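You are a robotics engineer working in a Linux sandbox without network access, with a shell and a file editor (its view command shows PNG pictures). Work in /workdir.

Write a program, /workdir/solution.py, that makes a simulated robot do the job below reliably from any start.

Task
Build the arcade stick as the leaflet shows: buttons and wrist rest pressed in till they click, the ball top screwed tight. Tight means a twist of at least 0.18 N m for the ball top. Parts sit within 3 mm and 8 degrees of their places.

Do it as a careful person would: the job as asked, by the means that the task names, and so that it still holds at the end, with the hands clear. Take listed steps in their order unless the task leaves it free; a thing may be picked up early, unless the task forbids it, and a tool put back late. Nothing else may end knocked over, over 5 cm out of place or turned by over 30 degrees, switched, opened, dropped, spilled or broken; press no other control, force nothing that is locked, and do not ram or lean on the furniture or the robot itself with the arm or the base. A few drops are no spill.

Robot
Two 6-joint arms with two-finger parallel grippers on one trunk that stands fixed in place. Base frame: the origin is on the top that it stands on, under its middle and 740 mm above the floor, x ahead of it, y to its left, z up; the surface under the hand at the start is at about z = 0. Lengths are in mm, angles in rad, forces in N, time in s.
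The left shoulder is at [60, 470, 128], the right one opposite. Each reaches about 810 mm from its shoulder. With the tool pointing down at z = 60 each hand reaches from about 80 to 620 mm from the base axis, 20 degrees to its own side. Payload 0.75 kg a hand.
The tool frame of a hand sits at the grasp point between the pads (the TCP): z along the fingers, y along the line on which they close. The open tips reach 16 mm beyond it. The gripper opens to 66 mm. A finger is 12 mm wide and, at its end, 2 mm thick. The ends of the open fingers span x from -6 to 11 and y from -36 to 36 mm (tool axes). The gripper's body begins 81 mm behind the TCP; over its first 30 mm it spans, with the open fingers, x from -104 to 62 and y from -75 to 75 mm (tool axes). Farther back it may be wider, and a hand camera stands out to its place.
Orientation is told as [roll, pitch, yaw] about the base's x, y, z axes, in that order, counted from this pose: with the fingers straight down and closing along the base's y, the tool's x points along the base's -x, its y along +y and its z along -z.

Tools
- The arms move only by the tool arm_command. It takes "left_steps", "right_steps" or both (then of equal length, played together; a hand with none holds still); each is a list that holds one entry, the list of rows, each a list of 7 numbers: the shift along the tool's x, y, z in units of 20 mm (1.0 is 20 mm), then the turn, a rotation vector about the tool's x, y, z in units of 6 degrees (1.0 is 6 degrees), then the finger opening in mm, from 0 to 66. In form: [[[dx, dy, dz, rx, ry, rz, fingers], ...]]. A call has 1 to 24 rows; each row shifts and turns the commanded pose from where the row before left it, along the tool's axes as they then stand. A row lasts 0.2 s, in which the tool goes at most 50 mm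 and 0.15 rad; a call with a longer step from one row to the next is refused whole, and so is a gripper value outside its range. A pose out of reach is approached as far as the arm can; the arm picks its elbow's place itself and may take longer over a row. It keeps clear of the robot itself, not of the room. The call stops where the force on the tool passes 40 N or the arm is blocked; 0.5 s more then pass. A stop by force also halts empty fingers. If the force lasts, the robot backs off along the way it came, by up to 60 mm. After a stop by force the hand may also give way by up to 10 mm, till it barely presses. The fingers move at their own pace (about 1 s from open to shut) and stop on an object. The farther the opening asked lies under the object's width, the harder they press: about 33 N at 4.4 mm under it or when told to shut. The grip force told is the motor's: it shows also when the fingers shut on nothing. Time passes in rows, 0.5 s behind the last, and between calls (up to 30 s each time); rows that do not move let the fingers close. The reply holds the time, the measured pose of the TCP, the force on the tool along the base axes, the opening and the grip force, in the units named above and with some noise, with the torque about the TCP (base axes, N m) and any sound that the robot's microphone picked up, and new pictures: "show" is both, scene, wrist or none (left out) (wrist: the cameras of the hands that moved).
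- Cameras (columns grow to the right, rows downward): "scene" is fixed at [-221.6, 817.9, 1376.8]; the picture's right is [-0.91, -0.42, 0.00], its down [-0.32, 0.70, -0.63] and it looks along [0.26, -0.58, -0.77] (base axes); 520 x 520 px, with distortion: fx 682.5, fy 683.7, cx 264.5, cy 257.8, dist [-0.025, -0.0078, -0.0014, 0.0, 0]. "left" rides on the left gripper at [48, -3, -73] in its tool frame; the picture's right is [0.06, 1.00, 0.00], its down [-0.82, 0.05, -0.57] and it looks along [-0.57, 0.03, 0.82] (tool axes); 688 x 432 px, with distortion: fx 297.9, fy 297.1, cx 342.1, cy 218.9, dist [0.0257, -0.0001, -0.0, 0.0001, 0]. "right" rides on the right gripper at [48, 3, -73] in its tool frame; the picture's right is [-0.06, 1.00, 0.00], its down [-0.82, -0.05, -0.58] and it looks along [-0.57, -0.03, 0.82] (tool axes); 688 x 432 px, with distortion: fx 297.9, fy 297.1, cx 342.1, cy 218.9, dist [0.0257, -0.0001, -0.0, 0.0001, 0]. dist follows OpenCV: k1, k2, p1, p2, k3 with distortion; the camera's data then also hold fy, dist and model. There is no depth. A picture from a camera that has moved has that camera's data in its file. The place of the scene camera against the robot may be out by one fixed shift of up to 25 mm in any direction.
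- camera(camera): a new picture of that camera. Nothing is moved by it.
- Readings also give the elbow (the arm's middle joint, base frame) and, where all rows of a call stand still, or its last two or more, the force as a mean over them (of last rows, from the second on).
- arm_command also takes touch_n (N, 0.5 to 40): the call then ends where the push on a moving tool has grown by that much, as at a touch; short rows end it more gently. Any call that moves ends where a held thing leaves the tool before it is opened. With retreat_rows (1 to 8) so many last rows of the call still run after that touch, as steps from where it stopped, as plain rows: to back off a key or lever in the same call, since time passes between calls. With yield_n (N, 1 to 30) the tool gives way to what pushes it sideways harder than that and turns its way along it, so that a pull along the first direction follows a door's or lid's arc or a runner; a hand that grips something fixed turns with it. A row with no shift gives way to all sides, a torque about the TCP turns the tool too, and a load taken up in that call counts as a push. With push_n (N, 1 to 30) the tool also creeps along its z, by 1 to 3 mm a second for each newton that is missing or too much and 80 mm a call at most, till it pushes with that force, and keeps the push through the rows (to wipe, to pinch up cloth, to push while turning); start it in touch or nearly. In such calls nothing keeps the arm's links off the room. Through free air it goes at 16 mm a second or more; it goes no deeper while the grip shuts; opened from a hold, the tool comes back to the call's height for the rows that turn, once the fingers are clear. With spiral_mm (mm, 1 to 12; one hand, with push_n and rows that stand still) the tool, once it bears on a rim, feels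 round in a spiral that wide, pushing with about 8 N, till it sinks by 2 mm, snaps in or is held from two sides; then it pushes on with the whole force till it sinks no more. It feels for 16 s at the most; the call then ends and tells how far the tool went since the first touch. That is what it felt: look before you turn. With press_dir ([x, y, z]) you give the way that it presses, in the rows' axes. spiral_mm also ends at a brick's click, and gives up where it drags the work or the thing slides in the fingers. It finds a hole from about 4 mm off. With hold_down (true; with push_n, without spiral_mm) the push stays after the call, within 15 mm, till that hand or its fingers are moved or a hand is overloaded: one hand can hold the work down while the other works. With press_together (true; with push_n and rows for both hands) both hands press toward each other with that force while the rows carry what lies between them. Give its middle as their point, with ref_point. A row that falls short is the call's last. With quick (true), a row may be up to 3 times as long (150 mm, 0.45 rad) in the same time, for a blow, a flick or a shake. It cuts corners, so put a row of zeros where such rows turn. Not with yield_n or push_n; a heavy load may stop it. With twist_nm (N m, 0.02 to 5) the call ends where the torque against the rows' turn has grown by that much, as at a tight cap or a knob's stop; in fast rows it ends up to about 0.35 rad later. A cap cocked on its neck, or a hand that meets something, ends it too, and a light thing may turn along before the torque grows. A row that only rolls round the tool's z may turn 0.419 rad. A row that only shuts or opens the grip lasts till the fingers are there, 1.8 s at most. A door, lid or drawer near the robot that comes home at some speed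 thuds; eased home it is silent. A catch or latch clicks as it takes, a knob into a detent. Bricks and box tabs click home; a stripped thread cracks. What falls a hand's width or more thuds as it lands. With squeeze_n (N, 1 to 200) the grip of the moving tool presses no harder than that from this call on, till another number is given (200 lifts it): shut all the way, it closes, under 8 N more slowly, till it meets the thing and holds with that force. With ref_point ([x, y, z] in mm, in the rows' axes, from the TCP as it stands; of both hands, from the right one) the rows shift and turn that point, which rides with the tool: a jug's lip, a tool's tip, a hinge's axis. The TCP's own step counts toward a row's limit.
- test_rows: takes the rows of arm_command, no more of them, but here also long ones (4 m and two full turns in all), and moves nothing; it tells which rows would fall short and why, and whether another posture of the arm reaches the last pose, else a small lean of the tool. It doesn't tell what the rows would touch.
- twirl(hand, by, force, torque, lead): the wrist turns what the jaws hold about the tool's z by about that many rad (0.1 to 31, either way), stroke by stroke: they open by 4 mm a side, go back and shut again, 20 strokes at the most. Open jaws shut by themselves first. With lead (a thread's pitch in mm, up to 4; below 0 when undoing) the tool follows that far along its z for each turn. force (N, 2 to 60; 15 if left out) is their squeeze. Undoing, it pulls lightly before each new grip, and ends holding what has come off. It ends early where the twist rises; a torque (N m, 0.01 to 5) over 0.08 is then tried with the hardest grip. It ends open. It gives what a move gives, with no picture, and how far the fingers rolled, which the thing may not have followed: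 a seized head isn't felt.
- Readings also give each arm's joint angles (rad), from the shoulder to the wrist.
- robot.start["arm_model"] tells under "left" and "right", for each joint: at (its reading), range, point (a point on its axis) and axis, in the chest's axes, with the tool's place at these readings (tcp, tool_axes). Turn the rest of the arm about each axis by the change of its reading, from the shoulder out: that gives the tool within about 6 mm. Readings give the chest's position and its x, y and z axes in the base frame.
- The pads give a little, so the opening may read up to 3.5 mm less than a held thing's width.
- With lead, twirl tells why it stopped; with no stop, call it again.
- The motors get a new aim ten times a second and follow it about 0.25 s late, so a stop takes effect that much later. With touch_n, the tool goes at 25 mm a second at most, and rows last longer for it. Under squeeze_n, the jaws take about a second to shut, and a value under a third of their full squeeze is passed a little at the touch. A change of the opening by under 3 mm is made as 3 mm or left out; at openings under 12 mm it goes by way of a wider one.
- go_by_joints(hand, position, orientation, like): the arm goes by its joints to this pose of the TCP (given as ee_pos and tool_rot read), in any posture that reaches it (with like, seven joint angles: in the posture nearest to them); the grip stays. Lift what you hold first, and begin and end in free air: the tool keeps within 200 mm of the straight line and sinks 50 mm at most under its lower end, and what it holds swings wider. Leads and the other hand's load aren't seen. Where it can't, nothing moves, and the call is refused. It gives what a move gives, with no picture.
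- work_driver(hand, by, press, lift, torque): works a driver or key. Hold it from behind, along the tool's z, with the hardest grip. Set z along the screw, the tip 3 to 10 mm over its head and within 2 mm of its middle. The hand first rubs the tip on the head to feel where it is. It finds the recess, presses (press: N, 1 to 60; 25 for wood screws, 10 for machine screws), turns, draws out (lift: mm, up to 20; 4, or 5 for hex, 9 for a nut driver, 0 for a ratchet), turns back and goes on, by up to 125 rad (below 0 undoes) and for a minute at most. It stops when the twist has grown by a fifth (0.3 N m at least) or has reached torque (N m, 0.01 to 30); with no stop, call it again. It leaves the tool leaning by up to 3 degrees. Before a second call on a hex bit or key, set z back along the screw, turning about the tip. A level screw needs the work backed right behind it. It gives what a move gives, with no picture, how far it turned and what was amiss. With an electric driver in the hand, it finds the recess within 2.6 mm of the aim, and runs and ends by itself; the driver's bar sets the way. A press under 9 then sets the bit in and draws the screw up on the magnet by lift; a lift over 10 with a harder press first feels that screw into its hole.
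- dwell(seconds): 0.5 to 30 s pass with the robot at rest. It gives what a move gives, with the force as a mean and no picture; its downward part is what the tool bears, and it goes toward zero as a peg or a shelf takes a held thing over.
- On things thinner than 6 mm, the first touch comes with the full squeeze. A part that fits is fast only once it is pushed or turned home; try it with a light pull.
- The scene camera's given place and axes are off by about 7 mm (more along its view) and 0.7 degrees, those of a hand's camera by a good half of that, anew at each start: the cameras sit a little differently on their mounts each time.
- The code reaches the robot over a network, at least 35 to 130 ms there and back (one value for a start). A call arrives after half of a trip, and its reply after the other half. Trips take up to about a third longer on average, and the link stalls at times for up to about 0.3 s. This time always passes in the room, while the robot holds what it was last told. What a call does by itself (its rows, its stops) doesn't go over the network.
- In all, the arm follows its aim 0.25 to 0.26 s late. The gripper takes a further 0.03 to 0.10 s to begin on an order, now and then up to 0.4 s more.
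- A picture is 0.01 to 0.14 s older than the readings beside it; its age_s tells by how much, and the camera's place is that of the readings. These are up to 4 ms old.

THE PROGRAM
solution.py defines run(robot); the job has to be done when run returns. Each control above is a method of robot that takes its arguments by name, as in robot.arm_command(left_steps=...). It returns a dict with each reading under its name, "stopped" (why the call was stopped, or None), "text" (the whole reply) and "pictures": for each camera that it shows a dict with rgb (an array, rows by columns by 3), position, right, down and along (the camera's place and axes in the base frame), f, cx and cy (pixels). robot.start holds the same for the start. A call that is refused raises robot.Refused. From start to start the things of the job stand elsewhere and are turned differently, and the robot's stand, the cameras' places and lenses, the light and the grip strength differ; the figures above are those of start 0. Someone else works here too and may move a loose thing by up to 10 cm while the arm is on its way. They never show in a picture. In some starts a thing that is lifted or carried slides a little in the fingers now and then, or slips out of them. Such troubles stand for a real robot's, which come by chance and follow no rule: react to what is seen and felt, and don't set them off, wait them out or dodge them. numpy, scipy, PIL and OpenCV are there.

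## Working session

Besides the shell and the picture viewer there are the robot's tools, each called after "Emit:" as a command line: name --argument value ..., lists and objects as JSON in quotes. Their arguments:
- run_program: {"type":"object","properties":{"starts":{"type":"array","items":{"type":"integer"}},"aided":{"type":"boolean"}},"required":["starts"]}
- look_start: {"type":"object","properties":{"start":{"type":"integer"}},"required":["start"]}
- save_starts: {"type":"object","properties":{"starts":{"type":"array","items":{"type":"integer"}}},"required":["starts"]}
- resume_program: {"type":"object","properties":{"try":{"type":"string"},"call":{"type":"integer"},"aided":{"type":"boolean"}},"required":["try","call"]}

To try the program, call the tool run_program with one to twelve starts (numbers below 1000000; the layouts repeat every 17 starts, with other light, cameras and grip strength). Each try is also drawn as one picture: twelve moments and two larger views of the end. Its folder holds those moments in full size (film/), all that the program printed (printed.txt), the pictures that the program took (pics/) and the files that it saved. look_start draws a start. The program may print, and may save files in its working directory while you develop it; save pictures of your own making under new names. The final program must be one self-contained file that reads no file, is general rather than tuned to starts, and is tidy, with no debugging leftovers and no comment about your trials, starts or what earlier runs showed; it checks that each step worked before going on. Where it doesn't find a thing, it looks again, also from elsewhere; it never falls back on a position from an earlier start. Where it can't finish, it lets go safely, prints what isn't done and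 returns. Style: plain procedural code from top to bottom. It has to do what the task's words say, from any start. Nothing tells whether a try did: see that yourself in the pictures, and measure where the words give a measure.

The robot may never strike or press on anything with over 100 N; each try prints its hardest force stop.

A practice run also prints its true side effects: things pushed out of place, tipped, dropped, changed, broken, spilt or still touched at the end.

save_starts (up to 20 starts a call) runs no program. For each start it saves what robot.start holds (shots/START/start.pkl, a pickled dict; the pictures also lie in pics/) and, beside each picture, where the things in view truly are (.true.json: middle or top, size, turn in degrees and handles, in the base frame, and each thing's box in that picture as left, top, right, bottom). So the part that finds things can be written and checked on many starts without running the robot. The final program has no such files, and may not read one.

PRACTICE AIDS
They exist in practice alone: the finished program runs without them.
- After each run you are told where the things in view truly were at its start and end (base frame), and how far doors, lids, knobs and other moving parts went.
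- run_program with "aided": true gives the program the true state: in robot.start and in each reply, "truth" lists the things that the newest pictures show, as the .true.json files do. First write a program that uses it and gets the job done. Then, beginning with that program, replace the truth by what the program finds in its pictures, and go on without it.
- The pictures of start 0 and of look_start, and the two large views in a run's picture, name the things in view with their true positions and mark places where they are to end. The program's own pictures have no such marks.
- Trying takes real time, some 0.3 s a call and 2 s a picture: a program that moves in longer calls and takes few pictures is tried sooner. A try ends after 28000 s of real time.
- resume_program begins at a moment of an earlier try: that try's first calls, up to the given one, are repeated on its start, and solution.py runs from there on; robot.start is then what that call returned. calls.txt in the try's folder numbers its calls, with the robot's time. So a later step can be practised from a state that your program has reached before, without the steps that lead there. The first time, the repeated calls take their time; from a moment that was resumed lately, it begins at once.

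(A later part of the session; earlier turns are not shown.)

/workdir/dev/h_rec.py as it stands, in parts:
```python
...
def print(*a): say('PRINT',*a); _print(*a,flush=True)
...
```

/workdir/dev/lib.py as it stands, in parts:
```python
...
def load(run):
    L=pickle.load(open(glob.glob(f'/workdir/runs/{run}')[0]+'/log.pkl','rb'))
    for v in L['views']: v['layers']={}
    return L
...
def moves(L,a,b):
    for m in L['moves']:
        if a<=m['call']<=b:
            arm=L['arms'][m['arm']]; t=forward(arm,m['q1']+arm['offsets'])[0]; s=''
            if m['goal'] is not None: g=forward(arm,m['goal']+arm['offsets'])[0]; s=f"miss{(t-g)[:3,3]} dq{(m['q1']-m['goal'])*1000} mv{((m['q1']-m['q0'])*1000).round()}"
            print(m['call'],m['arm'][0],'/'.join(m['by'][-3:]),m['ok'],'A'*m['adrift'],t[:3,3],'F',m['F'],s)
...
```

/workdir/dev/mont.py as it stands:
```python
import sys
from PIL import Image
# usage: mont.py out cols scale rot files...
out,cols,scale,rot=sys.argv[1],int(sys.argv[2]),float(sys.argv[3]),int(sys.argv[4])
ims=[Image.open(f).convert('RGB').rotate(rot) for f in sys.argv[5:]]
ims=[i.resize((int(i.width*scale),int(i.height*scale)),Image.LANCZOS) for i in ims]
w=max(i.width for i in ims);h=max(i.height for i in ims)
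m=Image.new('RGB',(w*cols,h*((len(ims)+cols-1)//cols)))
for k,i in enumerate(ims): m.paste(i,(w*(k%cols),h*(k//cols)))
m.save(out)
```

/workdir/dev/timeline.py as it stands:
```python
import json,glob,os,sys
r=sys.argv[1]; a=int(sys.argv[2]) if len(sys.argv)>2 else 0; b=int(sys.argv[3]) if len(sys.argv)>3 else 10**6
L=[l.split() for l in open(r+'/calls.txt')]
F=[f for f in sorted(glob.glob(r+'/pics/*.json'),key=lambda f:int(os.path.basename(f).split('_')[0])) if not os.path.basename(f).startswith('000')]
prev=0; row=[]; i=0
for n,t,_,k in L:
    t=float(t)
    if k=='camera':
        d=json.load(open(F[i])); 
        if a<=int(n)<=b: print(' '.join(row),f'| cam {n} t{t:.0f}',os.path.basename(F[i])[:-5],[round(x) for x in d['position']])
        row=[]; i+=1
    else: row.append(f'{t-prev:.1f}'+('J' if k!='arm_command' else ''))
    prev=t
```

```bash
cd /workdir && R=runs/058_start218/pics; python3 dev/mont.py pics/m.png 3 0.66 0 $R/501_right.png $R/509_right.png $R/511_left.png $R/513_left.png $R/521_left.png $R/524_left.png $R/527_right.png $R/541_right.png $R/543_left.png $R/545_left.png $R/548_left.png $R/551_right.png; sed -n 455,476p runs/058_start218/calls.txt; grep -l "slipped" runs/*/printed.txt | xargs grep -H slipped
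```

```text
455 631.6 s arm_command
456 633.8 s arm_command
457 635.0 s arm_command
458 636.6 s arm_command
459 638.4 s arm_command
460 642.5 s arm_command
461 646.9 s arm_command
462 647.0 s camera
463 648.0 s arm_command
464 648.1 s camera
465 651.9 s arm_command
466 652.0 s camera
467 657.5 s arm_command
468 658.9 s arm_command
469 663.4 s arm_command
470 665.1 s arm_command
471 670.5 s arm_command
472 675.2 s arm_command
473 675.3 s camera
474 680.7 s arm_command
475 682.5 s arm_command
476 682.6 s camera
runs/031_start108/printed.txt:The sleeve slipped out of the fingers.
runs/036_start121/printed.txt:The dust disc slipped out of the fingers.
runs/041_start144/printed.txt:The dust disc slipped out of the fingers.
runs/048_start171/printed.txt:The white menu button slipped out of the fingers.
runs/048_start171/printed.txt:The green menu button slipped out of the fingers.
runs/048_start171/printed.txt:The blue arcade button slipped out of the fingers.
runs/048_start171/printed.txt:The yellow arcade button slipped out of the fingers.
runs/048_start171/printed.txt:The red arcade button slipped out of the fingers.
runs/048_start171/printed.txt:The red arcade button slipped out of the fingers.
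runs/048_start171/printed.txt:The sleeve slipped out of the fingers.
runs/048_start173/printed.txt:The blue arcade button slipped out of the fingers.
runs/048_start173/printed.txt:The yellow arcade button slipped out of the fingers.
runs/048_start173/printed.txt:The red arcade button slipped out of the fingers.
runs/048_start173/printed.txt:The red arcade button slipped out of the fingers.
runs/048_start173/printed.txt:The blue arcade button slipped out of the fingers.
runs/048_start173/printed.txt:The yellow arcade button slipped out of the fingers.
runs/048_start173/printed.txt:The dust disc slipped out of the fingers.
runs/048_start173/printed.txt:The ball top slipped out of the fingers.
runs/048_start180/printed.txt:The white menu button slipped out of the fingers.
runs/048_start180/printed.txt:The green menu button slipped out of the fingers.
runs/048_start180/printed.txt:The red arcade button slipped out of the fingers.
runs/048_start180/printed.txt:The blue arcade button slipped out of the fingers.
runs/048_start180/printed.txt:The yellow arcade button slipped out of the fingers.
runs/048_start180/printed.txt:The wrist rest slipped out of the fingers.
runs/048_start180/printed.txt:The sleeve slipped out of the fingers.
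runs/048_start180/printed.txt:The dust disc slipped out of the fingers.
runs/048_start180/printed.txt:The ball top slipped out of the fingers.
runs/051_start192/printed.txt:The ball top slipped out of the fingers.
runs/056_start178/printed.txt:The wrist rest slipped out of the fingers.
runs/058_start218/printed.txt:The ball top slipped out of the fingers.
```

View /workdir/pics/m.png

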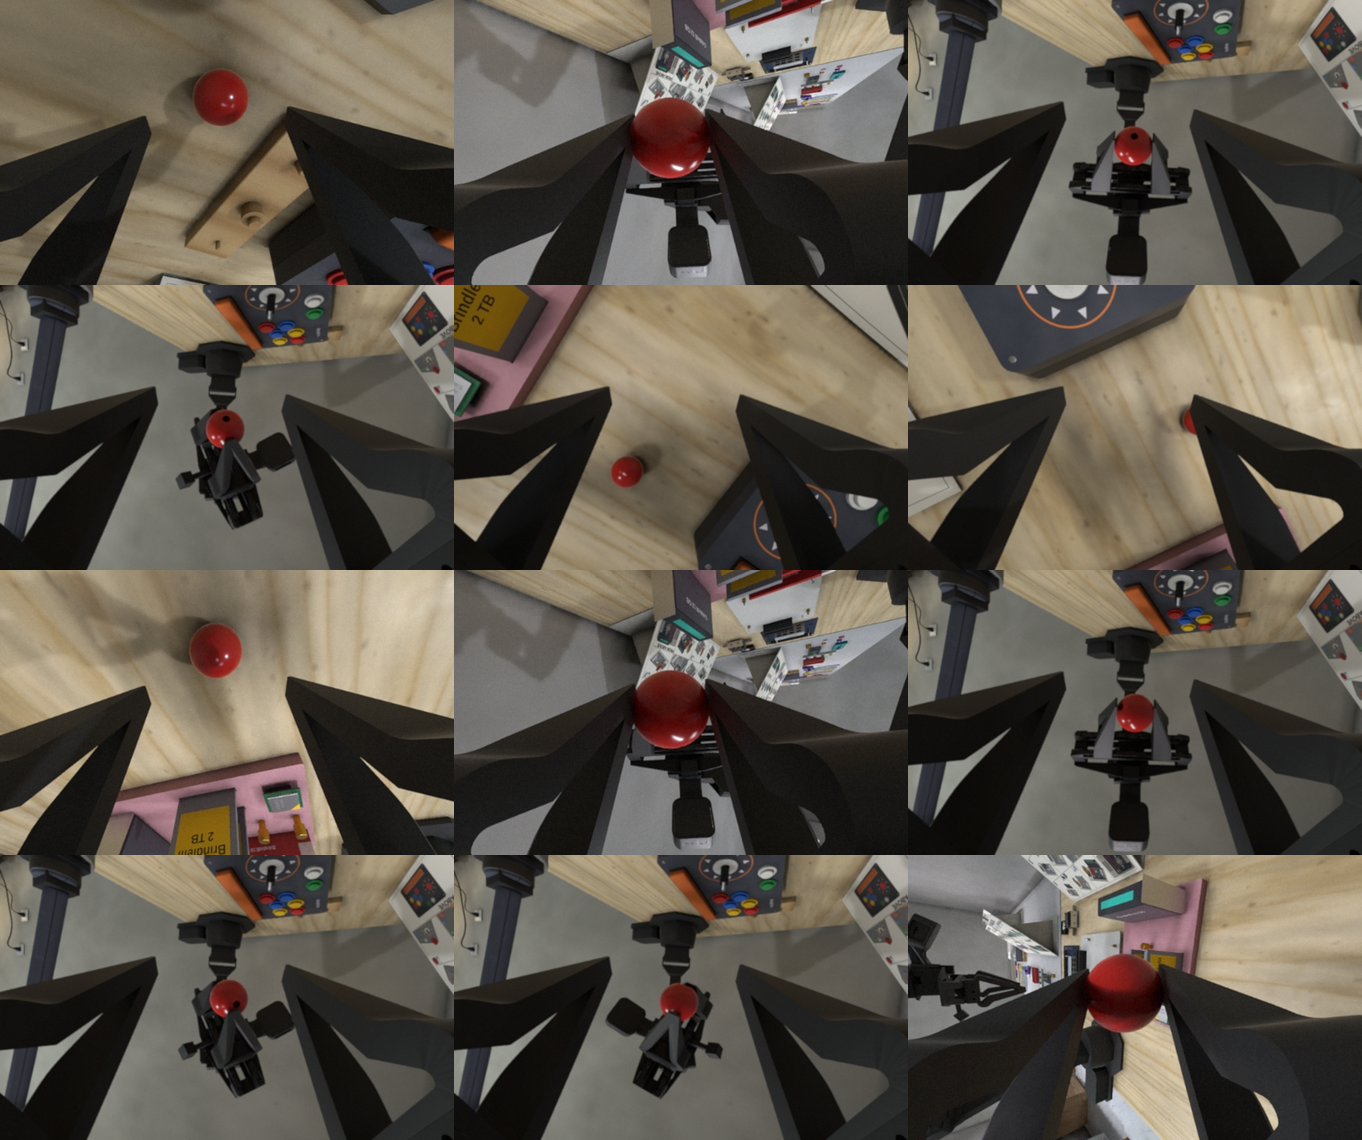

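```bash
cd /workdir && grep -n -B12 -A6 "slipped" runs/051_start192/trace.txt | cut -c1-220; echo; grep -n -B8 -A3 "slipped" runs/056_start178/trace.txt | cut -c1-220; grep -h "left the tool" runs/*/trace.txt | sort | uniq -c | sort -rn | head -20
```

```text
248- 714/v108 lower True [ 1.5 -0.5  1.7 -0.1 -0.2  0.1] F[-0.9  0.7  2.5]
249- 717/v108 plan_grasp right [0. 0. 0.] 54.29
250- 719/v109 find_hole 0.00 None
251- 719/v109 look_closely [ 474.9 -432.1   16.2]z[0.01, -0.01, 1.0]
252- 724/v109 pick True w32.9 [-0.8  0.   6.7]z[-0.01, -0.01, -1.0]
253-FAKE 60 [ 206.5 -190.3   50. ]z[0.0, 0.0, 1.0] -168.8 -> [ 233.7 -136.8   50. ]z[0.0, 0.0, 1.0] -174.1
254- 727/v110 measure_hold [0.2 0.1 4.9]z[-0.01, -0.01, -1.0]
255- 727/v110 find_hole 0.00 None
256- 729/v111 find_hole 1.5023632 [ 0.4  0.7 -0.6]
257- 731/v112 find_hole 1.5322297 [ 0.4  0.7 -0.6]
258-   ! 732 arm_command heard: thud
259-   ! 732 arm_command stopped in row 24 (right hand): the held thing left the tool; the commanded pose is now the measured one
260:PRINT The ball top slipped out of the fingers.
261- 734/v112 inspect_ball False None
262- 734/v112 install False
263- 740/v114 follow_case False
264- 740/v114 search [506.2 -23.6  15.8]z[0.0, 0.0, 1.0]
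265- 740/v114 plan_grasp right [  0. -26.   0.] 54.27
266- 743/v115 find_hole 0.00 None

1- 39/v16 plan_grasp right [ 0.  0. 91.] 43.00
2- 42/v17 look_closely [ 464.7 -158.1    8. ]z[0.0, 0.0, 1.0]
3- 47/v17 pick True w26.9 [ 1.6  0.  13.6]z[0.0, -0.0, -1.0]
4- 51/v18 measure_hold None
5- 52/v19 measure_hold None
6- 52/v19 plan_setting [ 474.  -430.3   21.9]z[0.0, -0.0, -1.0]
7-   ! 54 arm_command stopped in row 13 (right hand): the held thing left the tool; the commanded pose is now the measured one
8- 56/v19 travel FAILED right [ 474.  -430.3   46.9]z[0.0, -0.0, -1.0]
9:PRINT The wrist rest slipped out of the fingers.
10- 61/v21 follow_case False
11- 61/v21 search [ 449.7 -408.8    8. ]z[0.0, 0.0, 1.0]
12- 61/v21 plan_grasp right [ 0.  0. 99.] 49.00
      1  424/v50 feel_for_seat [336.7 -88.4  78.7] F[1.2 1.4 7.2] w22.3 the right tool went since the first touch: [-0.8, -3.5, -5.2] stopped in row 2 (right hand): the held thing left the tool; the commanded pose is now the measured one
      1    ! 732 arm_command stopped in row 24 (right hand): the held thing left the tool; the commanded pose is now the measured one
      1    ! 54 arm_command stopped in row 13 (right hand): the held thing left the tool; the commanded pose is now the measured one
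      1    ! 425 arm_command stopped in row 8 (right hand): the held thing left the tool; the commanded pose is now the measured one
      1    ! 424 arm_command stopped in row 2 (right hand): the held thing left the tool; the commanded pose is now the measured one
```

```bash
cd /workdir && for f in runs/0[3-5]*/trace.txt; do awk -v f=$f '/pick True w3[2-3]/{p=$0} /measure_hold/{if(w){print f, "|", pp, "|", m0, "|", $0; w=0}; m=$0} /inspect_ball True/{w=1; m0=m; pp=p}' $f; done | sed -e 's/z\[[^]]*\]//g' -e 's/runs.//;s/.trace.txt//;s/measure_hold//g;s/[0-9]*\/v[0-9]*//g' | cut -c1-150
```

```text
034_start108 |   pick True w33.2 [-0.3  0.   7. ] |    [ 0.3 -0.   6.3] |    [-0.6 -0.1  9.7]
036_start120 |   pick True w32.7 [-0.2  0.   6. ] |    [-0.2  0.   5. ] |    [-0.1 -0.   5.1]
036_start130 |   pick True w32.7 [-0.4  0.   6.7] |    [-0.3 -0.   6.6] |    [-0.4 -0.   6.8]
036_start132 |   pick True w33.0 [0.3 0.  5.4] |    [ 0.5 -0.   4.9] |    [ 0.5 -0.1  5. ]
036_start133 |   pick True w32.8 [0.1 0.  6.6] |    [0.3 0.  5.5] |    [ 0.4 -0.1  5.3]
036_start135 |   pick True w33.1 [-0.4  0.   6.6] |    [-0.5  0.   5.7] |    [-0.5 -0.   6. ]
039_start127 |   pick True w32.9 [-1.   0.   7.1] |    [-0.7 -0.1  6.4] |    [-0.6 -0.2  6.2]
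040_start138 |   pick True w32.6 [-0.   0.   5.4] |    [-0.  -0.   4.9] |    [-0.1  0.1  5.3]
040_start138 |   pick True w32.8 [0.8 0.  7.3] |    [0.7 0.  6.5] |    [2.1 0.  7.2]
040_start139 |   pick True w32.9 [-0.3  0.   6.4] |    [-0.4 -0.1  6.1] |    [ 0.6 -0.1  6.7]
040_start141 |   pick True w32.6 [-0.7  0.   7.1] |    [-0.3  0.   6.3] |    [-0.3 -0.   6.1]
040_start143 |   pick True w32.8 [-0.5  0.   6.6] |    [-0.2 -0.   6.4] |    [-0.3 -0.1  6.6]
041_start144 |   pick True w32.8 [-0.6  0.   7.2] |    [-0.1 -0.   6.3] |    [ 0.1 -0.   6. ]
041_start147 |   pick True w32.8 [-0.3  0.   6.5] |    [-0.4 -0.   5.8] |    [-0.4 -0.1  6.1]
041_start148 |   pick True w33.1 [0.7 0.  6.7] |    [ 1.6 -0.   6.2] |    [-0.7 -0.1 10.7]
041_start148 |   pick True w32.7 [-1.7  0.   4.9] |    [-1.1 -0.   6.2] |    None
041_start148 |   pick True w32.7 [-0.3  0.   5.4] |    [-0.1  0.   4.8] |    [-1.1 -0.   8.5]
041_start151 |   pick True w32.5 [-0.6  0.   5.3] |    [-0.5  0.   5.1] |    [-0.6 -0.   5.4]
041_start151 |   pick True w32.5 [-1.3  0.   6.2] |    [-1.  -0.1  4.9] |    [-0.9 -0.2  4.8]
042_start153 |   pick True w32.9 [0.  0.  6.3] |    [0.7 0.  4.8] |    [ 0.8 -0.1  4.7]
042_start162 |   pick True w32.8 [-1.   0.   5.6] |    [-0.3  0.   3.9] |    [-0.3 -0.1  4.3]
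042_start163 |   pick True w32.7 [0.3 0.  6. ] |    [0.8 0.2 4.6] |    [ 0.9 -0.   4.8]
042_start163 |   pick True w33.2 [0.9 0.  7.9] |    [1.4 0.2 6.6] |    [1.5 0.1 6.7]
044_start166 |   pick True w32.9 [-0.3  0.   5.8] |    [0.8 0.1 4.4] |    [ 0.9 -0.   4.4]
045_start154 |   pick True w32.8 [0.2 0.  7.4] |    [1.6 0.1 9.7] |    [ 1.4  0.1 10.3]
045_start159 |   pick True w33.1 [-0.6  0.   6.4] |    [0.1 0.1 4.9] |    [-0.4  0.2  5.5]
045_start167 |   pick True w32.9 [0.7 0.  6.6] |    [1.8 0.1 4.9] |    [1.8 0.  4.9]
046_start169 |   pick True w33.2 [-0.2  0.   6.4] |    [0.5 0.1 4.8] |    [0.5 0.  4.8]
046_start170 |   pick True w33.1 [-0.3  0.   6.1] |    [0.3 0.1 4.9] |    [ 0.3 -0.   4.8]
046_start174 |   pick True w32.7 [-0.4  0.   6.7] |    [0.6 0.  5.1] |    [ 0.6 -0.   5.2]
046_start183 |   pick True w33.1 [0.8 0.  6.9] |    [1.2 0.1 6. ] |    [1.3 0.1 6. ]
047_start172 |   pick True w33.0 [0.5 0.  6.4] |    [1.3 0.1 4.5] |    [ 1.4 -0.   4.6]
047_start175 |   pick True w33.1 [-1.5  0.   6.7] |    [-0.7  0.2  5.2] |    [-0.7  0.1  5.4]
047_start178 |   pick True w32.6 [-1.3  0.   5.7] |    [-0.5  0.   4.6] |    [-0.2 -0.   5.3]
047_start179 |   pick True w32.8 [-1.   0.   5.9] |    [-1.5 -0.1  4.9] |    [-2.  -0.2  5.7]
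047_start179 |   pick True w32.8 [-0.9  0.   6.1] |    [-0.4 -0.   4.6] |    [-0.6 -0.1  5.2]
048_start171 |   pick True w32.8 [-0.5  0.   6.2] |    [0.5 0.1 4.4] |    [ 0.4 -0.   4.6]
048_start173 |   pick True w32.7 [1.  0.  6.3] |    [1.7 0.1 5.3] |    [ 1.9 -0.1  5. ]
048_start180 |   pick True w32.8 [0.8 0.  7.6] |    [2.3 0.  6.4] |    [2.3 0.  6.9]
051_start184 |   pick True w32.8 [0.  0.  8.7] |    [1.3 0.1 6.7] |    [1.3 0.  6.9]
051_start184 |   pick True w33.2 [-1.7  0.   5. ] |    [-1.2  0.   4.8] |    [-2.2 -0.1  5. ]
051_start187 |   pick True w32.8 [-0.8  0.   7. ] |    [-0.1 -0.   5.7] |    [-0.1 -0.1  5.7]
051_start187 |   pick True w32.8 [0.3 0.  5.5] |    [ 1.  -0.   4.3] |    [ 1.  -0.1  4.3]
051_start192 |   pick True w32.6 [-0.4  0.   6.2] |    [0.  0.3 4.8] |    [-0.2  0.2  4.9]
051_start192 |   pick True w32.9 [0.5 0.  6.8] |    [0.5 0.  5.9] |    [ 0.2 -0.1  6.3]
051_start192 |   pick True w32.6 [-0.5  0.   6.5] |    [0.2 0.2 5.4] |    [0.2 0.1 5.5]
```

```bash
cd /workdir && cat > dev/t61.py <<'E'
exec(open('/workdir/dev/lib.py').read())
L=load('051_start192'); moves(L,724,735)
np.set_printoptions(precision=2)
for m in L['moves']:
    if 724<=m['call']<=735: print(m['call'],m['n'],m['q0'],m['q1'])
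for v in L['views'][109:116]:
    print(v['n'],v['call'],v['arm']['name'],v['width'],[ (t['centre'],t['tilt']) for t in v['truth'] or [] if 'ball' in t['name']])
E
python3 dev/t61.py; sed -n 722,738p runs/051_start192/calls.txt
```

```text
724 r pick/withdraw/move True  [ 473.7 -431.6   52.2] F [ 1.6 -0.3 -1.6] miss[-0.5  0.1 -0.7] dq[-0.4  2.6 -1.4  1.7  3.7 -4. ] mv[ -0. -47. -37.   2.  89.  -4.]
725 r g/travel/move True  [324.3  -8.3 270.4] F [-2.4 -4.1 -0.5] miss[-5.7 -8.3 10.4] dq[  0.6 -41.6  24.4   6.5   3.5  -4.5] mv[ 959. -302.  -19.   -2. -700.  -86.]
726 l g/travel/move True  [372.9  92.3 253. ] F [-3.7  2.2 -0.6] miss[-0.6  1.8 -1.7] dq[-0.7 -4.7  8.1 -8.5 -1.2  0.5] mv[  217.   777.  -580.   991.  -160. -1954.]
728 r g/inspect_ball/move True  [326.2  -4.3 260.7] F [-1.4 -1.9  0.2] miss[-3.8 -4.3  0.7] dq[  2.3 -18.6  21.5  -1.1  -3.4   1.9] mv[ 2. 23. -3. -8. -7.  6.]
730 r g/inspect_ball/move True  [327.   -2.  258.5] F [-1.6 -1.8 -1.1] miss[-3.  -2.  -1.5] dq[ -1.2  -7.8  10.9  30.    4.  -29.1] mv[  -4.   11.  -10.   34.    6. 1966.]
732 r g/inspect_ball/move False  [328.3   0.4 258.9] F [-2.3 -2.   0.7] miss[-1.7  0.4 -1.1] dq[  1.1  -0.2   2.4  14.8   1.  678.5] mv[    3.     7.    -8.   -20.    -3. -3288.]
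733 l g/travel/move True  [277.2 401.6 264.8] F [ 2.8 -1.3  1.9] miss[-2.8  1.6  4.8] dq[  1.3 -12.5  -6.5  -4.7  12.8   6.1] mv[-222. -789.  574. -997.  177. 1949.]
734 r inspect_ball/still_holds/set_grip True A [328.    0.5 258.6] F [0.  0.3 0.2] 
735 r g/travel/move True A [ 294.7 -438.1  251. ] F [-1.8 -1.  -1.5] miss[-5.3  1.9  1. ] dq[ -1.9 -25.3  16.9  14.9  -5.1  -0.5] mv[-929. -475.  206.    4. 1253. 1441.]
724 7 [ 0.08  0.38  1.77 -0.02  1.02  0.12] [ 0.08  0.33  1.73 -0.02  1.11  0.11]
725 16 [ 0.08  0.33  1.73 -0.02  1.11  0.11] [ 1.04  0.03  1.71 -0.02  0.41  0.03]
726 19 [ 0.3  -0.43  1.88  0.08  1.65  0.36] [ 0.51  0.35  1.3   1.07  1.49 -1.59]
728 2 [ 1.04  0.03  1.71 -0.02  0.41  0.03] [ 1.04  0.05  1.71 -0.03  0.4   0.03]
730 16 [ 1.04  0.05  1.71 -0.03  0.4   0.03] [1.04 0.06 1.7  0.   0.41 2.  ]
732 30 [1.04 0.06 1.7  0.   0.41 2.  ] [ 1.04  0.07  1.69 -0.02  0.4  -1.29]
733 19 [ 0.51  0.35  1.3   1.07  1.49 -1.59] [ 0.29 -0.44  1.87  0.08  1.67  0.36]
734 3 [ 1.04  0.07  1.69 -0.02  0.4  -1.29] [ 1.04  0.07  1.69 -0.01  0.4  -1.29]
735 20 [ 1.04  0.07  1.69 -0.01  0.4  -1.29] [ 0.11 -0.41  1.9  -0.01  1.65  0.15]
109 719 right 65.5 [([472.0, -440.0, 16.0], 0)]
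110 727 right 32.9 [([332.0, -10.0, 268.0], 59)]
111 729 left 65.9 [([334.0, -7.0, 258.0], 58)]
112 731 left 65.9 [([335.0, -5.0, 256.0], 57)]
113 737 left 65.9 [([506.0, -30.0, 17.0], 90)]
114 740 left 65.9 [([506.0, -30.0, 17.0], 90)]
115 743 right 65.9 [([506.0, -30.0, 17.0], 90)]
722 1076.5 s arm_command
723 1078.1 s arm_command
724 1080.1 s arm_command
725 1083.9 s arm_command
726 1088.4 s arm_command
727 1088.4 s camera
728 1089.5 s arm_command
729 1089.6 s camera
730 1093.5 s arm_command
731 1093.6 s camera
732 1099.2 s arm_command
733 1103.6 s arm_command
734 1105.4 s arm_command
735 1110.0 s arm_command
736 1115.0 s arm_command
737 1115.0 s camera
738 1120.5 s arm_command
```

Emit:
run_program --starts '[220,221,222,223]'

```text
start 220: the program ran to its end; ended at 947 s after 633 calls; force stops 0; side effects: none; picture: runs/059_start220/film.png
truly, at the start (base frame, mm): arcade stick case middle [290.0, -158.0, 44.0], turned -98.0 degrees; lever sleeve middle [154.0, -142.0, 13.0], turned -138.0 degrees; dust disc middle [386.0, -357.0, 28.0], turned -85.0 degrees; arcade button middle [471.0, 142.0, 12.0], turned 27.0 degrees; arcade button middle [134.0, -51.0, 12.0], turned -72.0 degrees; arcade button middle [445.0, 3.0, 12.0], turned -107.0 degrees; arcade button middle [344.0, 119.0, 12.0], turned 172.0 degrees; arcade button middle [111.0, 104.0, 12.0], turned -119.0 degrees; arcade button middle [183.0, 155.0, 12.0], turned -65.0 degrees; menu button middle [245.0, 101.0, 12.0], turned 110.0 degrees; menu button middle [148.0, 16.0, 12.0], turned 127.0 degrees; wrist rest middle [483.0, -201.0, 8.0], turned -91.0 degrees; ball top middle [162.0, -338.0, 16.0], turned -154.0 degrees; solid state drive middle [325.0, 232.0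, 54.0], turned -90.0 degrees; solid state drive middle [325.0, 275.0, 54.0], turned -90.0 degrees; peg holder middle [386.0, -357.0, 17.0], turned -85.0 degrees
truly, at the end (base frame, mm): arcade stick case middle [285.0, -160.0, 44.0], turned -95.0 degrees; lever sleeve middle [299.0, -83.0, 63.0], turned -90.0 degrees; dust disc middle [299.0, -83.0, 51.0], turned -21.0 degrees; arcade button middle [299.0, -181.0, 46.0], turned 89.0 degrees; arcade button middle [309.0, -217.0, 46.0], turned -70.0 degrees; arcade button middle [261.0, -172.0, 46.0], turned -141.0 degrees; arcade button middle [306.0, -253.0, 46.0], turned 175.0 degrees; arcade button middle [272.0, -208.0, 46.0], turned -116.0 degrees; arcade button middle [269.0, -245.0, 46.0], turned 89.0 degrees; menu button middle [355.0, -121.0, 46.0], turned 95.0 degrees; menu button middle [352.0, -158.0, 46.0], turned 140.0 degrees; wrist rest middle [219.0, -154.0, 54.0], turned -95.0 degrees; ball top middle [300.0, -83.0, 93.0], turned -145.0 degrees; memory bar middle [285.0, 405.0, 31.0], turned -90.0 degrees; memory bar middle [285.0, 365.0, 31.0], turned -90.0 degrees; thumb nut middle [277.0, 318.0, 29.0], turned -90.0 degrees
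The arcade stick is built. The ball top is tight at 0.34 N m.

start 221: the program ran to its end; ended at 836 s after 562 calls; force stops 0; side effects: none; picture: runs/059_start221/film.png
truly, at the start (base frame, mm): arcade stick case middle [154.0, -208.0, 44.0], turned -175.0 degrees; lever sleeve middle [217.0, -345.0, 13.0], turned -124.0 degrees; dust disc middle [227.0, -411.0, 28.0], turned -95.0 degrees; arcade button middle [237.0, 27.0, 12.0], turned -152.0 degrees; arcade button middle [96.0, 42.0, 12.0], turned 152.0 degrees; arcade button middle [99.0, -18.0, 12.0], turned 147.0 degrees; arcade button middle [232.0, -61.0, 12.0], turned 74.0 degrees; arcade button middle [471.0, 121.0, 12.0], turned 149.0 degrees; arcade button middle [419.0, 34.0, 12.0], turned 85.0 degrees; menu button middle [164.0, 101.0, 12.0], turned 168.0 degrees; menu button middle [321.0, 58.0, 12.0], turned 38.0 degrees; wrist rest middle [369.0, -233.0, 8.0], turned -88.0 degrees; ball top middle [341.0, -110.0, 16.0], turned 38.0 degrees; solid state drive middle [275.0, 182.0, 54.0], turned -90.0 degrees; leaflet middle [559.0, -162.0, 133.0], turned -93.0 degrees; solid state drive middle [275.0, 225.0, 54.0], turned -90.0 degrees
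truly, at the end (base frame, mm): arcade stick case middle [154.0, -212.0, 44.0], turned -177.0 degrees; lever sleeve middle [232.0, -215.0, 63.0], turned -140.0 degrees; dust disc middle [232.0, -215.0, 51.0], turned 34.0 degrees; arcade button middle [104.0, -206.0, 46.0], turned 161.0 degrees; arcade button middle [102.0, -245.0, 46.0], turned 137.0 degrees; arcade button middle [65.0, -247.0, 46.0], turned -52.0 degrees; arcade button middle [139.0, -190.0, 46.0], turned 60.0 degrees; arcade button middle [135.0, -229.0, 46.0], turned 73.0 degrees; arcade button middle [67.0, -209.0, 46.0], turned 54.0 degrees; menu button middle [203.0, -276.0, 46.0], turned 152.0 degrees; menu button middle [166.0, -278.0, 46.0], turned 21.0 degrees; wrist rest middle [150.0, -146.0, 54.0], turned -177.0 degrees; ball top middle [232.0, -215.0, 93.0], turned 119.0 degrees; memory bar middle [235.0, 355.0, 31.0], turned -90.0 degrees; memory bar middle [235.0, 315.0, 31.0], turned -90.0 degrees; peg holder middle [225.0, -412.0, 17.0], turned -95.0 degrees
The arcade stick is built. The ball top is tight at 0.28 N m.

start 222: the program ran to its end; ended at 956 s after 603 calls; force stops 0; side effects: none; picture: runs/059_start222/film.png
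truly, at the start (base frame, mm): arcade stick case middle [267.0, -155.0, 44.0], turned -89.0 degrees; lever sleeve middle [319.0, -327.0, 13.0], turned 133.0 degrees; dust disc middle [294.0, -390.0, 28.0], turned -62.0 degrees; arcade button middle [128.0, 25.0, 12.0], turned 14.0 degrees; arcade button middle [416.0, 53.0, 12.0], turned -150.0 degrees; arcade button middle [369.0, 115.0, 12.0], turned 174.0 degrees; arcade button middle [203.0, 22.0, 12.0], turned 77.0 degrees; arcade button middle [307.0, 172.0, 12.0], turned 129.0 degrees; arcade button middle [272.0, 44.0, 12.0], turned 30.0 degrees; menu button middle [148.0, 138.0, 12.0], turned -100.0 degrees; menu button middle [470.0, 143.0, 12.0], turned -42.0 degrees; wrist rest middle [439.0, -151.0, 8.0], turned -103.0 degrees; ball top middle [449.0, -297.0, 16.0], turned -144.0 degrees; solid state drive middle [325.0, 232.0, 54.0], turned -90.0 degrees; solid state drive middle [325.0, 275.0, 54.0], turned -90.0 degrees; processor middle [240.0, 255.0, 28.0], turned -90.0 degrees
truly, at the end (base frame, mm): arcade stick case middle [266.0, -156.0, 44.0], turned -89.0 degrees; lever sleeve middle [272.0, -78.0, 63.0], turned -76.0 degrees; dust disc middle [272.0, -78.0, 51.0], turned -13.0 degrees; arcade button middle [259.0, -205.0, 46.0], turned 133.0 degrees; arcade button middle [260.0, -242.0, 46.0], turned -93.0 degrees; arcade button middle [245.0, -171.0, 46.0], turned 129.0 degrees; arcade button middle [298.0, -246.0, 46.0], turned 65.0 degrees; arcade button middle [283.0, -176.0, 46.0], turned 130.0 degrees; arcade button middle [298.0, -209.0, 46.0], turned 58.0 degrees; menu button middle [332.0, -110.0, 46.0], turned -131.0 degrees; menu button middle [333.0, -147.0, 46.0],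 turned 72.0 degrees; wrist rest middle [200.0, -158.0, 54.0], turned -89.0 degrees; ball top middle [272.0, -78.0, 93.0], turned 56.0 degrees; memory bar middle [285.0, 405.0, 31.0], turned -90.0 degrees; memory bar middle [285.0, 365.0, 31.0], turned -90.0 degrees; thumb nut middle [277.0, 318.0, 29.0], turned -90.0 degrees
The arcade stick is built. The ball top is tight at 0.39 N m.

start 223: the program ran to its end; ended at 1279 s after 771 calls; force stops 0; side effects: none; picture: runs/059_start223/film.png
truly, at the start (base frame, mm): arcade stick case middle [324.0, -161.0, 44.0], turned -91.0 degrees; lever sleeve middle [193.0, -248.0, 13.0], turned 47.0 degrees; dust disc middle [324.0, -351.0, 28.0], turned -91.0 degrees; arcade button middle [222.0, 73.0, 12.0], turned -41.0 degrees; arcade button middle [148.0, -303.0, 12.0], turned 96.0 degrees; arcade button middle [81.0, -49.0, 12.0], turned -127.0 degrees; arcade button middle [134.0, -150.0, 12.0], turned -141.0 degrees; arcade button middle [150.0, 45.0, 12.0], turned -86.0 degrees; arcade button middle [458.0, -5.0, 12.0], turned 169.0 degrees; menu button middle [300.0, 119.0, 12.0], turned 104.0 degrees; menu button middle [379.0, 67.0, 12.0], turned -59.0 degrees; wrist rest middle [473.0, -162.0, 8.0], turned -95.0 degrees; ball top middle [439.0, -202.0, 17.0], turned -34.0 degrees; peg holder middle [324.0, -351.0, 17.0], turned -91.0 degrees; solid state drive middle [325.0, 232.0, 54.0], turned -90.0 degrees; leaflet middle [613.0, -222.0, 133.0], turned -89.0 degrees
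truly, at the end (base frame, mm): arcade stick case middle [319.0, -162.0, 44.0], turned -90.0 degrees; lever sleeve middle [327.0, -84.0, 63.0], turned 100.0 degrees; dust disc middle [326.0, -84.0, 51.0], turned -109.0 degrees; arcade button middle [335.0, -182.0, 46.0], turned -104.0 degrees; arcade button middle [350.0, -216.0, 46.0], turned 111.0 degrees; arcade button middle [350.0, -253.0, 46.0], turned 22.0 degrees; arcade button middle [297.0, -177.0, 46.0], turned 134.0 degrees; arcade button middle [312.0, -211.0, 46.0], turned -107.0 degrees; arcade button middle [312.0, -248.0, 46.0], turned 170.0 degrees; menu button middle [386.0, -117.0, 46.0], turned 97.0 degrees; menu button middle [386.0, -154.0, 46.0], turned 0.0 degrees; wrist rest middle [253.0, -163.0, 54.0], turned -90.0 degrees; ball top middle [327.0, -84.0, 93.0], turned -78.0 degrees; memory bar middle [285.0, 405.0, 31.0], turned -90.0 degrees; memory bar middle [285.0, 365.0, 31.0], turned -90.0 degrees; thumb nut middle [277.0, 318.0, 29.0], turned -90.0 degrees
The ball top slipped out of the fingers.
The arcade stick is built. The ball top is tight at 0.36 N m.
```

```bash
cd /workdir && python3 dev/timeline.py runs/059_start223 420 | cut -c1-220
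```

```text
1.1 2.3 1.2 1.0 1.7 1.8 1.4 2.4 | cam 421 t627 468_right [295, -110, 185]
1.2 1.1 1.0 1.1 1.2 1.2 1.5 1.0 1.0 1.4 1.0 1.1 1.0 1.2 1.1 1.0 1.3 1.2 1.4 2.9 1.4 | cam 443 t654 490_right [295, -111, 205]
5.2 1.2 | cam 446 t660 494_right [484, -206, 144]
1.2 2.2 1.3 1.6 2.0 1.1 4.6 4.5 | cam 455 t679 503_right [278, -71, 260]
1.2 | cam 457 t680 505_left [414, 168, 245]
3.9 | cam 459 t684 507_left [414, 167, 245]
5.5 1.8 | cam 462 t691 510_left [415, 167, 245]
4.6 | cam 464 t696 513_right [340, -65, 312]
6.2 1.9 1.2 1.2 1.5 1.4 2.2 1.5 2.8 1.3 | cam 475 t717 524_right [124, -92, 152]
1.6 2.3 1.2 1.0 1.1 1.6 1.8 3.1 4.5 | cam 485 t736 535_right [279, -71, 267]
1.2 | cam 487 t737 537_left [414, 167, 245]
3.9 | cam 489 t741 539_left [414, 167, 245]
5.7 1.9 | cam 492 t749 542_left [414, 166, 245]
4.6 | cam 494 t753 544_right [340, -67, 314]
5.5 1.8 1.8 1.3 1.2 1.5 1.0 3.4 | cam 503 t771 553_right [142, -12, 147]
1.4 2.2 1.3 1.6 1.2 1.1 1.6 1.9 2.4 4.5 | cam 514 t790 565_right [278, -69, 259]
1.2 | cam 516 t792 567_left [414, 168, 247]
4.2 5.7 1.8 1.8 4.5 5.5 4.7 | cam 524 t820 576_left [345, 24, 235]
5.5 0.9 | cam 527 t826 579_left [308, -20, 214]
1.1 2.6 | cam 530 t830 582_left [247, 263, 358]
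1.8 | cam 532 t832 584_left [259, 170, 355]
1.5 | cam 534 t834 586_left [204, 105, 355]
1.8 | cam 536 t836 588_left [195, 19, 352]
3.0 2.9 | cam 539 t842 591_right [342, -160, 366]
1.2 | cam 541 t843 593_right [340, -88, 368]
2.0 | cam 543 t845 595_right [203, -229, 362]
1.9 | cam 545 t847 597_right [142, -223, 359]
1.9 | cam 547 t849 599_right [183, -105, 363]
2.0 | cam 549 t852 601_right [186, -326, 355]
5.3 | cam 551 t857 603_right [128, -104, 151]
1.2 2.4 1.2 1.1 1.0 1.0 1.1 1.2 1.0 2.7 0.8J 5.3 | cam 564 t877 617_right [204, -101, 143]
1.1 2.6 1.3 1.0 1.7 2.0 3.7 4.4 | cam 573 t895 626_right [277, -72, 264]
1.2 | cam 575 t896 628_left [413, 171, 249]
3.9 | cam 577 t900 630_left [413, 170, 249]
5.7 1.9 | cam 580 t908 633_left [414, 170, 249]
4.5 | cam 582 t913 636_right [340, -66, 314]
11.8 1.8 1.2 1.1 1.2 1.4 2.3 5.5 1.9 2.8 | cam 593 t944 647_left [238, 287, 330]
1.8 | cam 595 t946 649_left [231, 208, 327]
1.7 | cam 597 t948 651_left [111, 262, 330]
2.1 | cam 599 t950 653_left [160, 58, 324]
3.1 3.8 | cam 602 t957 656_right [328, -137, 326]
1.2 | cam 604 t958 658_right [326, -66, 326]
1.9 | cam 606 t960 660_right [143, -149, 327]
2.0 | cam 608 t962 663_right [166, -67, 326]
2.0 | cam 610 t964 665_right [157, -289, 326]
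6.7 | cam 612 t971 667_right [115, -145, 140]
1.1 2.7 1.2 1.0 1.7 1.8 2.7 4.5 | cam 621 t988 676_right [279, -74, 270]
1.1 | cam 623 t989 678_left [413, 172, 248]
3.9 | cam 625 t993 680_left [414, 171, 249]
5.5 1.8 | cam 628 t1001 683_left [414, 171, 249]
4.5 | cam 630 t1006 685_right [340, -68, 309]
14.0 1.8 1.2 1.3 1.4 1.5 2.4 4.2 3.5 | cam 640 t1037 696_left [150, 28, 150]
1.1 2.5 1.2 1.1 1.6 2.0 | cam 647 t1046 703_left [136, 24, 134]
3.3 2.1 1.2 1.2 1.5 1.4 2.3 5.2 3.9 | cam 657 t1069 713_right [139, -17, 143]
1.1 2.4 1.3 1.0 1.7 2.0 2.5 4.4 | cam 666 t1085 723_right [280, -72, 261]
1.1 | cam 668 t1086 725_left [414, 171, 246]
3.9 | cam 670 t1091 727_left [414, 171, 246]
5.7 1.8 | cam 673 t1098 730_left [414, 170, 246]
4.6 4.1 | cam 676 t1107 733_right [304, -120, 193]
1.2 1.0 1.1 1.0 1.0 1.3 1.0 1.3 1.2 4.0 1.5 2.2 1.6 | cam 690 t1127 747_right [317, -38, 215]
5.6 2.8 | cam 693 t1135 751_right [376, -67, 209]
2.0 1.3 1.0 1.6 4.7 1.4 4.6 | cam 701 t1152 759_right [376, -68, 180]
1.0 1.1 1.0 1.5 4.6 1.4 4.6 | cam 709 t1167 767_right [376, -68, 181]
1.0 1.3 1.4 4.6 1.5 4.6 | cam 716 t1182 774_right [375, -68, 175]
1.3 1.0 1.1 1.0 1.0 1.7 5.4 1.4 4.7 | cam 726 t1201 785_right [373, -68, 178]
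1.1 1.0 1.0 1.3 1.6 4.7 1.4 4.6 | cam 735 t1218 794_right [371, -64, 184]
1.4 1.1 1.0 1.0 1.7 4.6 1.4 4.7 | cam 744 t1234 803_right [371, -66, 177]
1.1 1.4 1.0 1.7 5.0 1.5 4.6 | cam 752 t1251 811_right [369, -67, 175]
```

View /workdir/runs/059_start223/film.png

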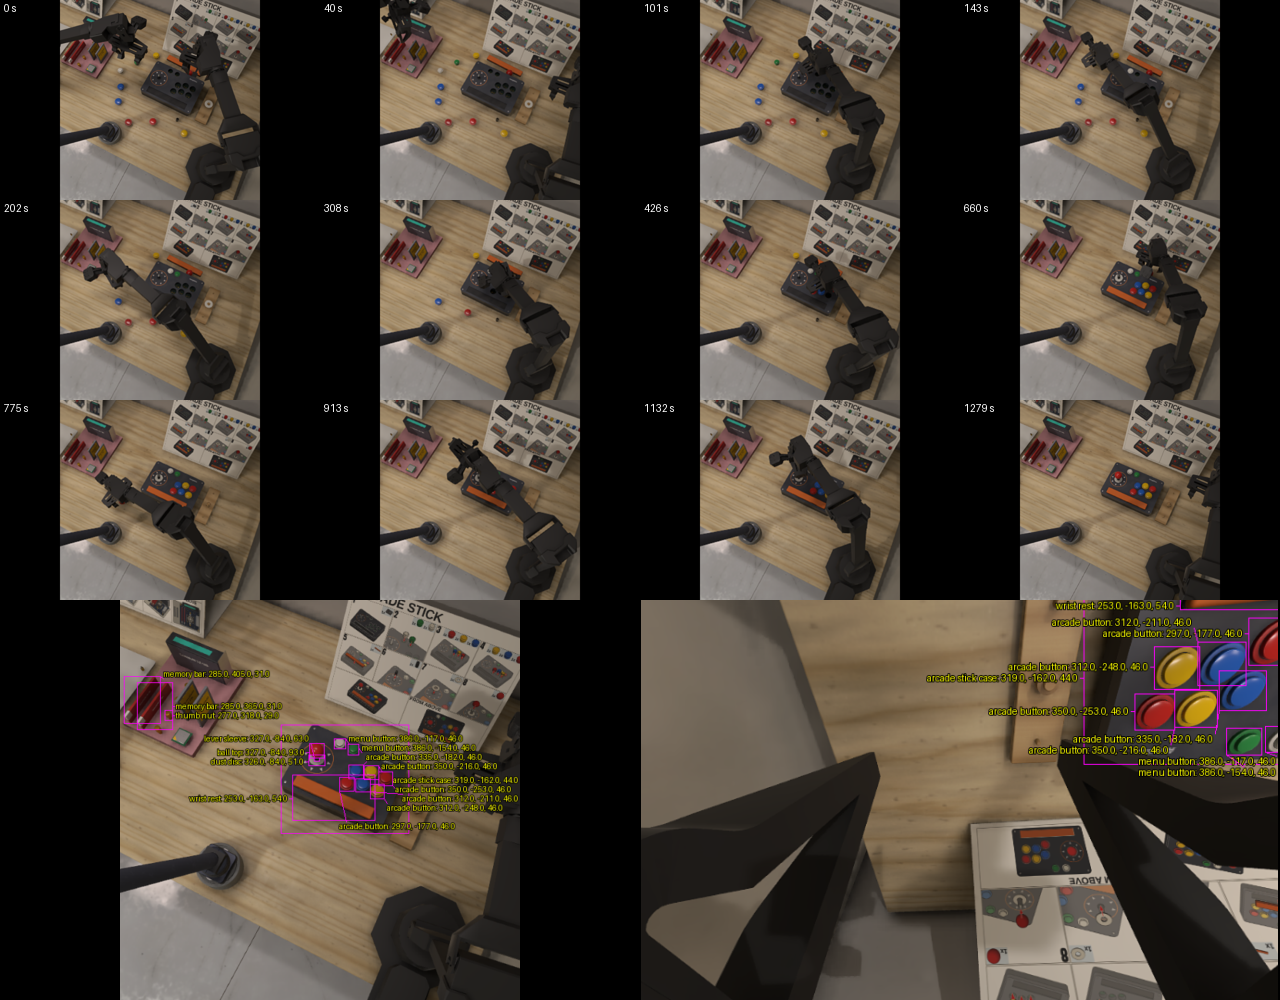

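```bash
cd /workdir && R=runs/059_start223/pics; cat > dev/t62.py <<'E'
import cv2,sys,numpy as np
R=sys.argv[1]; rows=[]
for grp in sys.argv[2:]:
    row=[]
    for n in grp.split(','):
        if n=='-': row.append(np.zeros((260,260,3),np.uint8)); continue
        import glob
        f=glob.glob(f'{R}/{n}_*.png')[0]; im=cv2.imread(f); b,g,r=im.astype(int).transpose(2,0,1)
        m=((r-np.maximum(g,b))>0.3*(r+g+b+20)).astype(np.uint8); m[:60]=0
        k,lab,st,c=cv2.connectedComponentsWithStats(m); i=1+np.argmax(st[1:,4]) if k>1 else 0
        h=max(st[i,2],st[i,3])*0.95; s=130/h; M=np.array([[s,0,130-s*c[i][0]],[0,s,130-s*c[i][1]]])
        o=cv2.warpAffine(im,M,(260,260),flags=cv2.INTER_CUBIC); o=np.uint8(255*(o/255.)**0.7); cv2.putText(o,n,(3,15),0,0.5,(0,255,255),1); row.append(o)
    rows.append(np.hstack(row))
cv2.imwrite('/workdir/pics/m.png',np.vstack(rows))
E
python3 dev/t62.py $R 494,503,505,507,510,513 524,535,537,539,542,544 553,565,567,-,-,- 617,626,628,630,633,636 667,676,678,680,683,685 713,723,725,727,730,733
```

```text
(no output)
```

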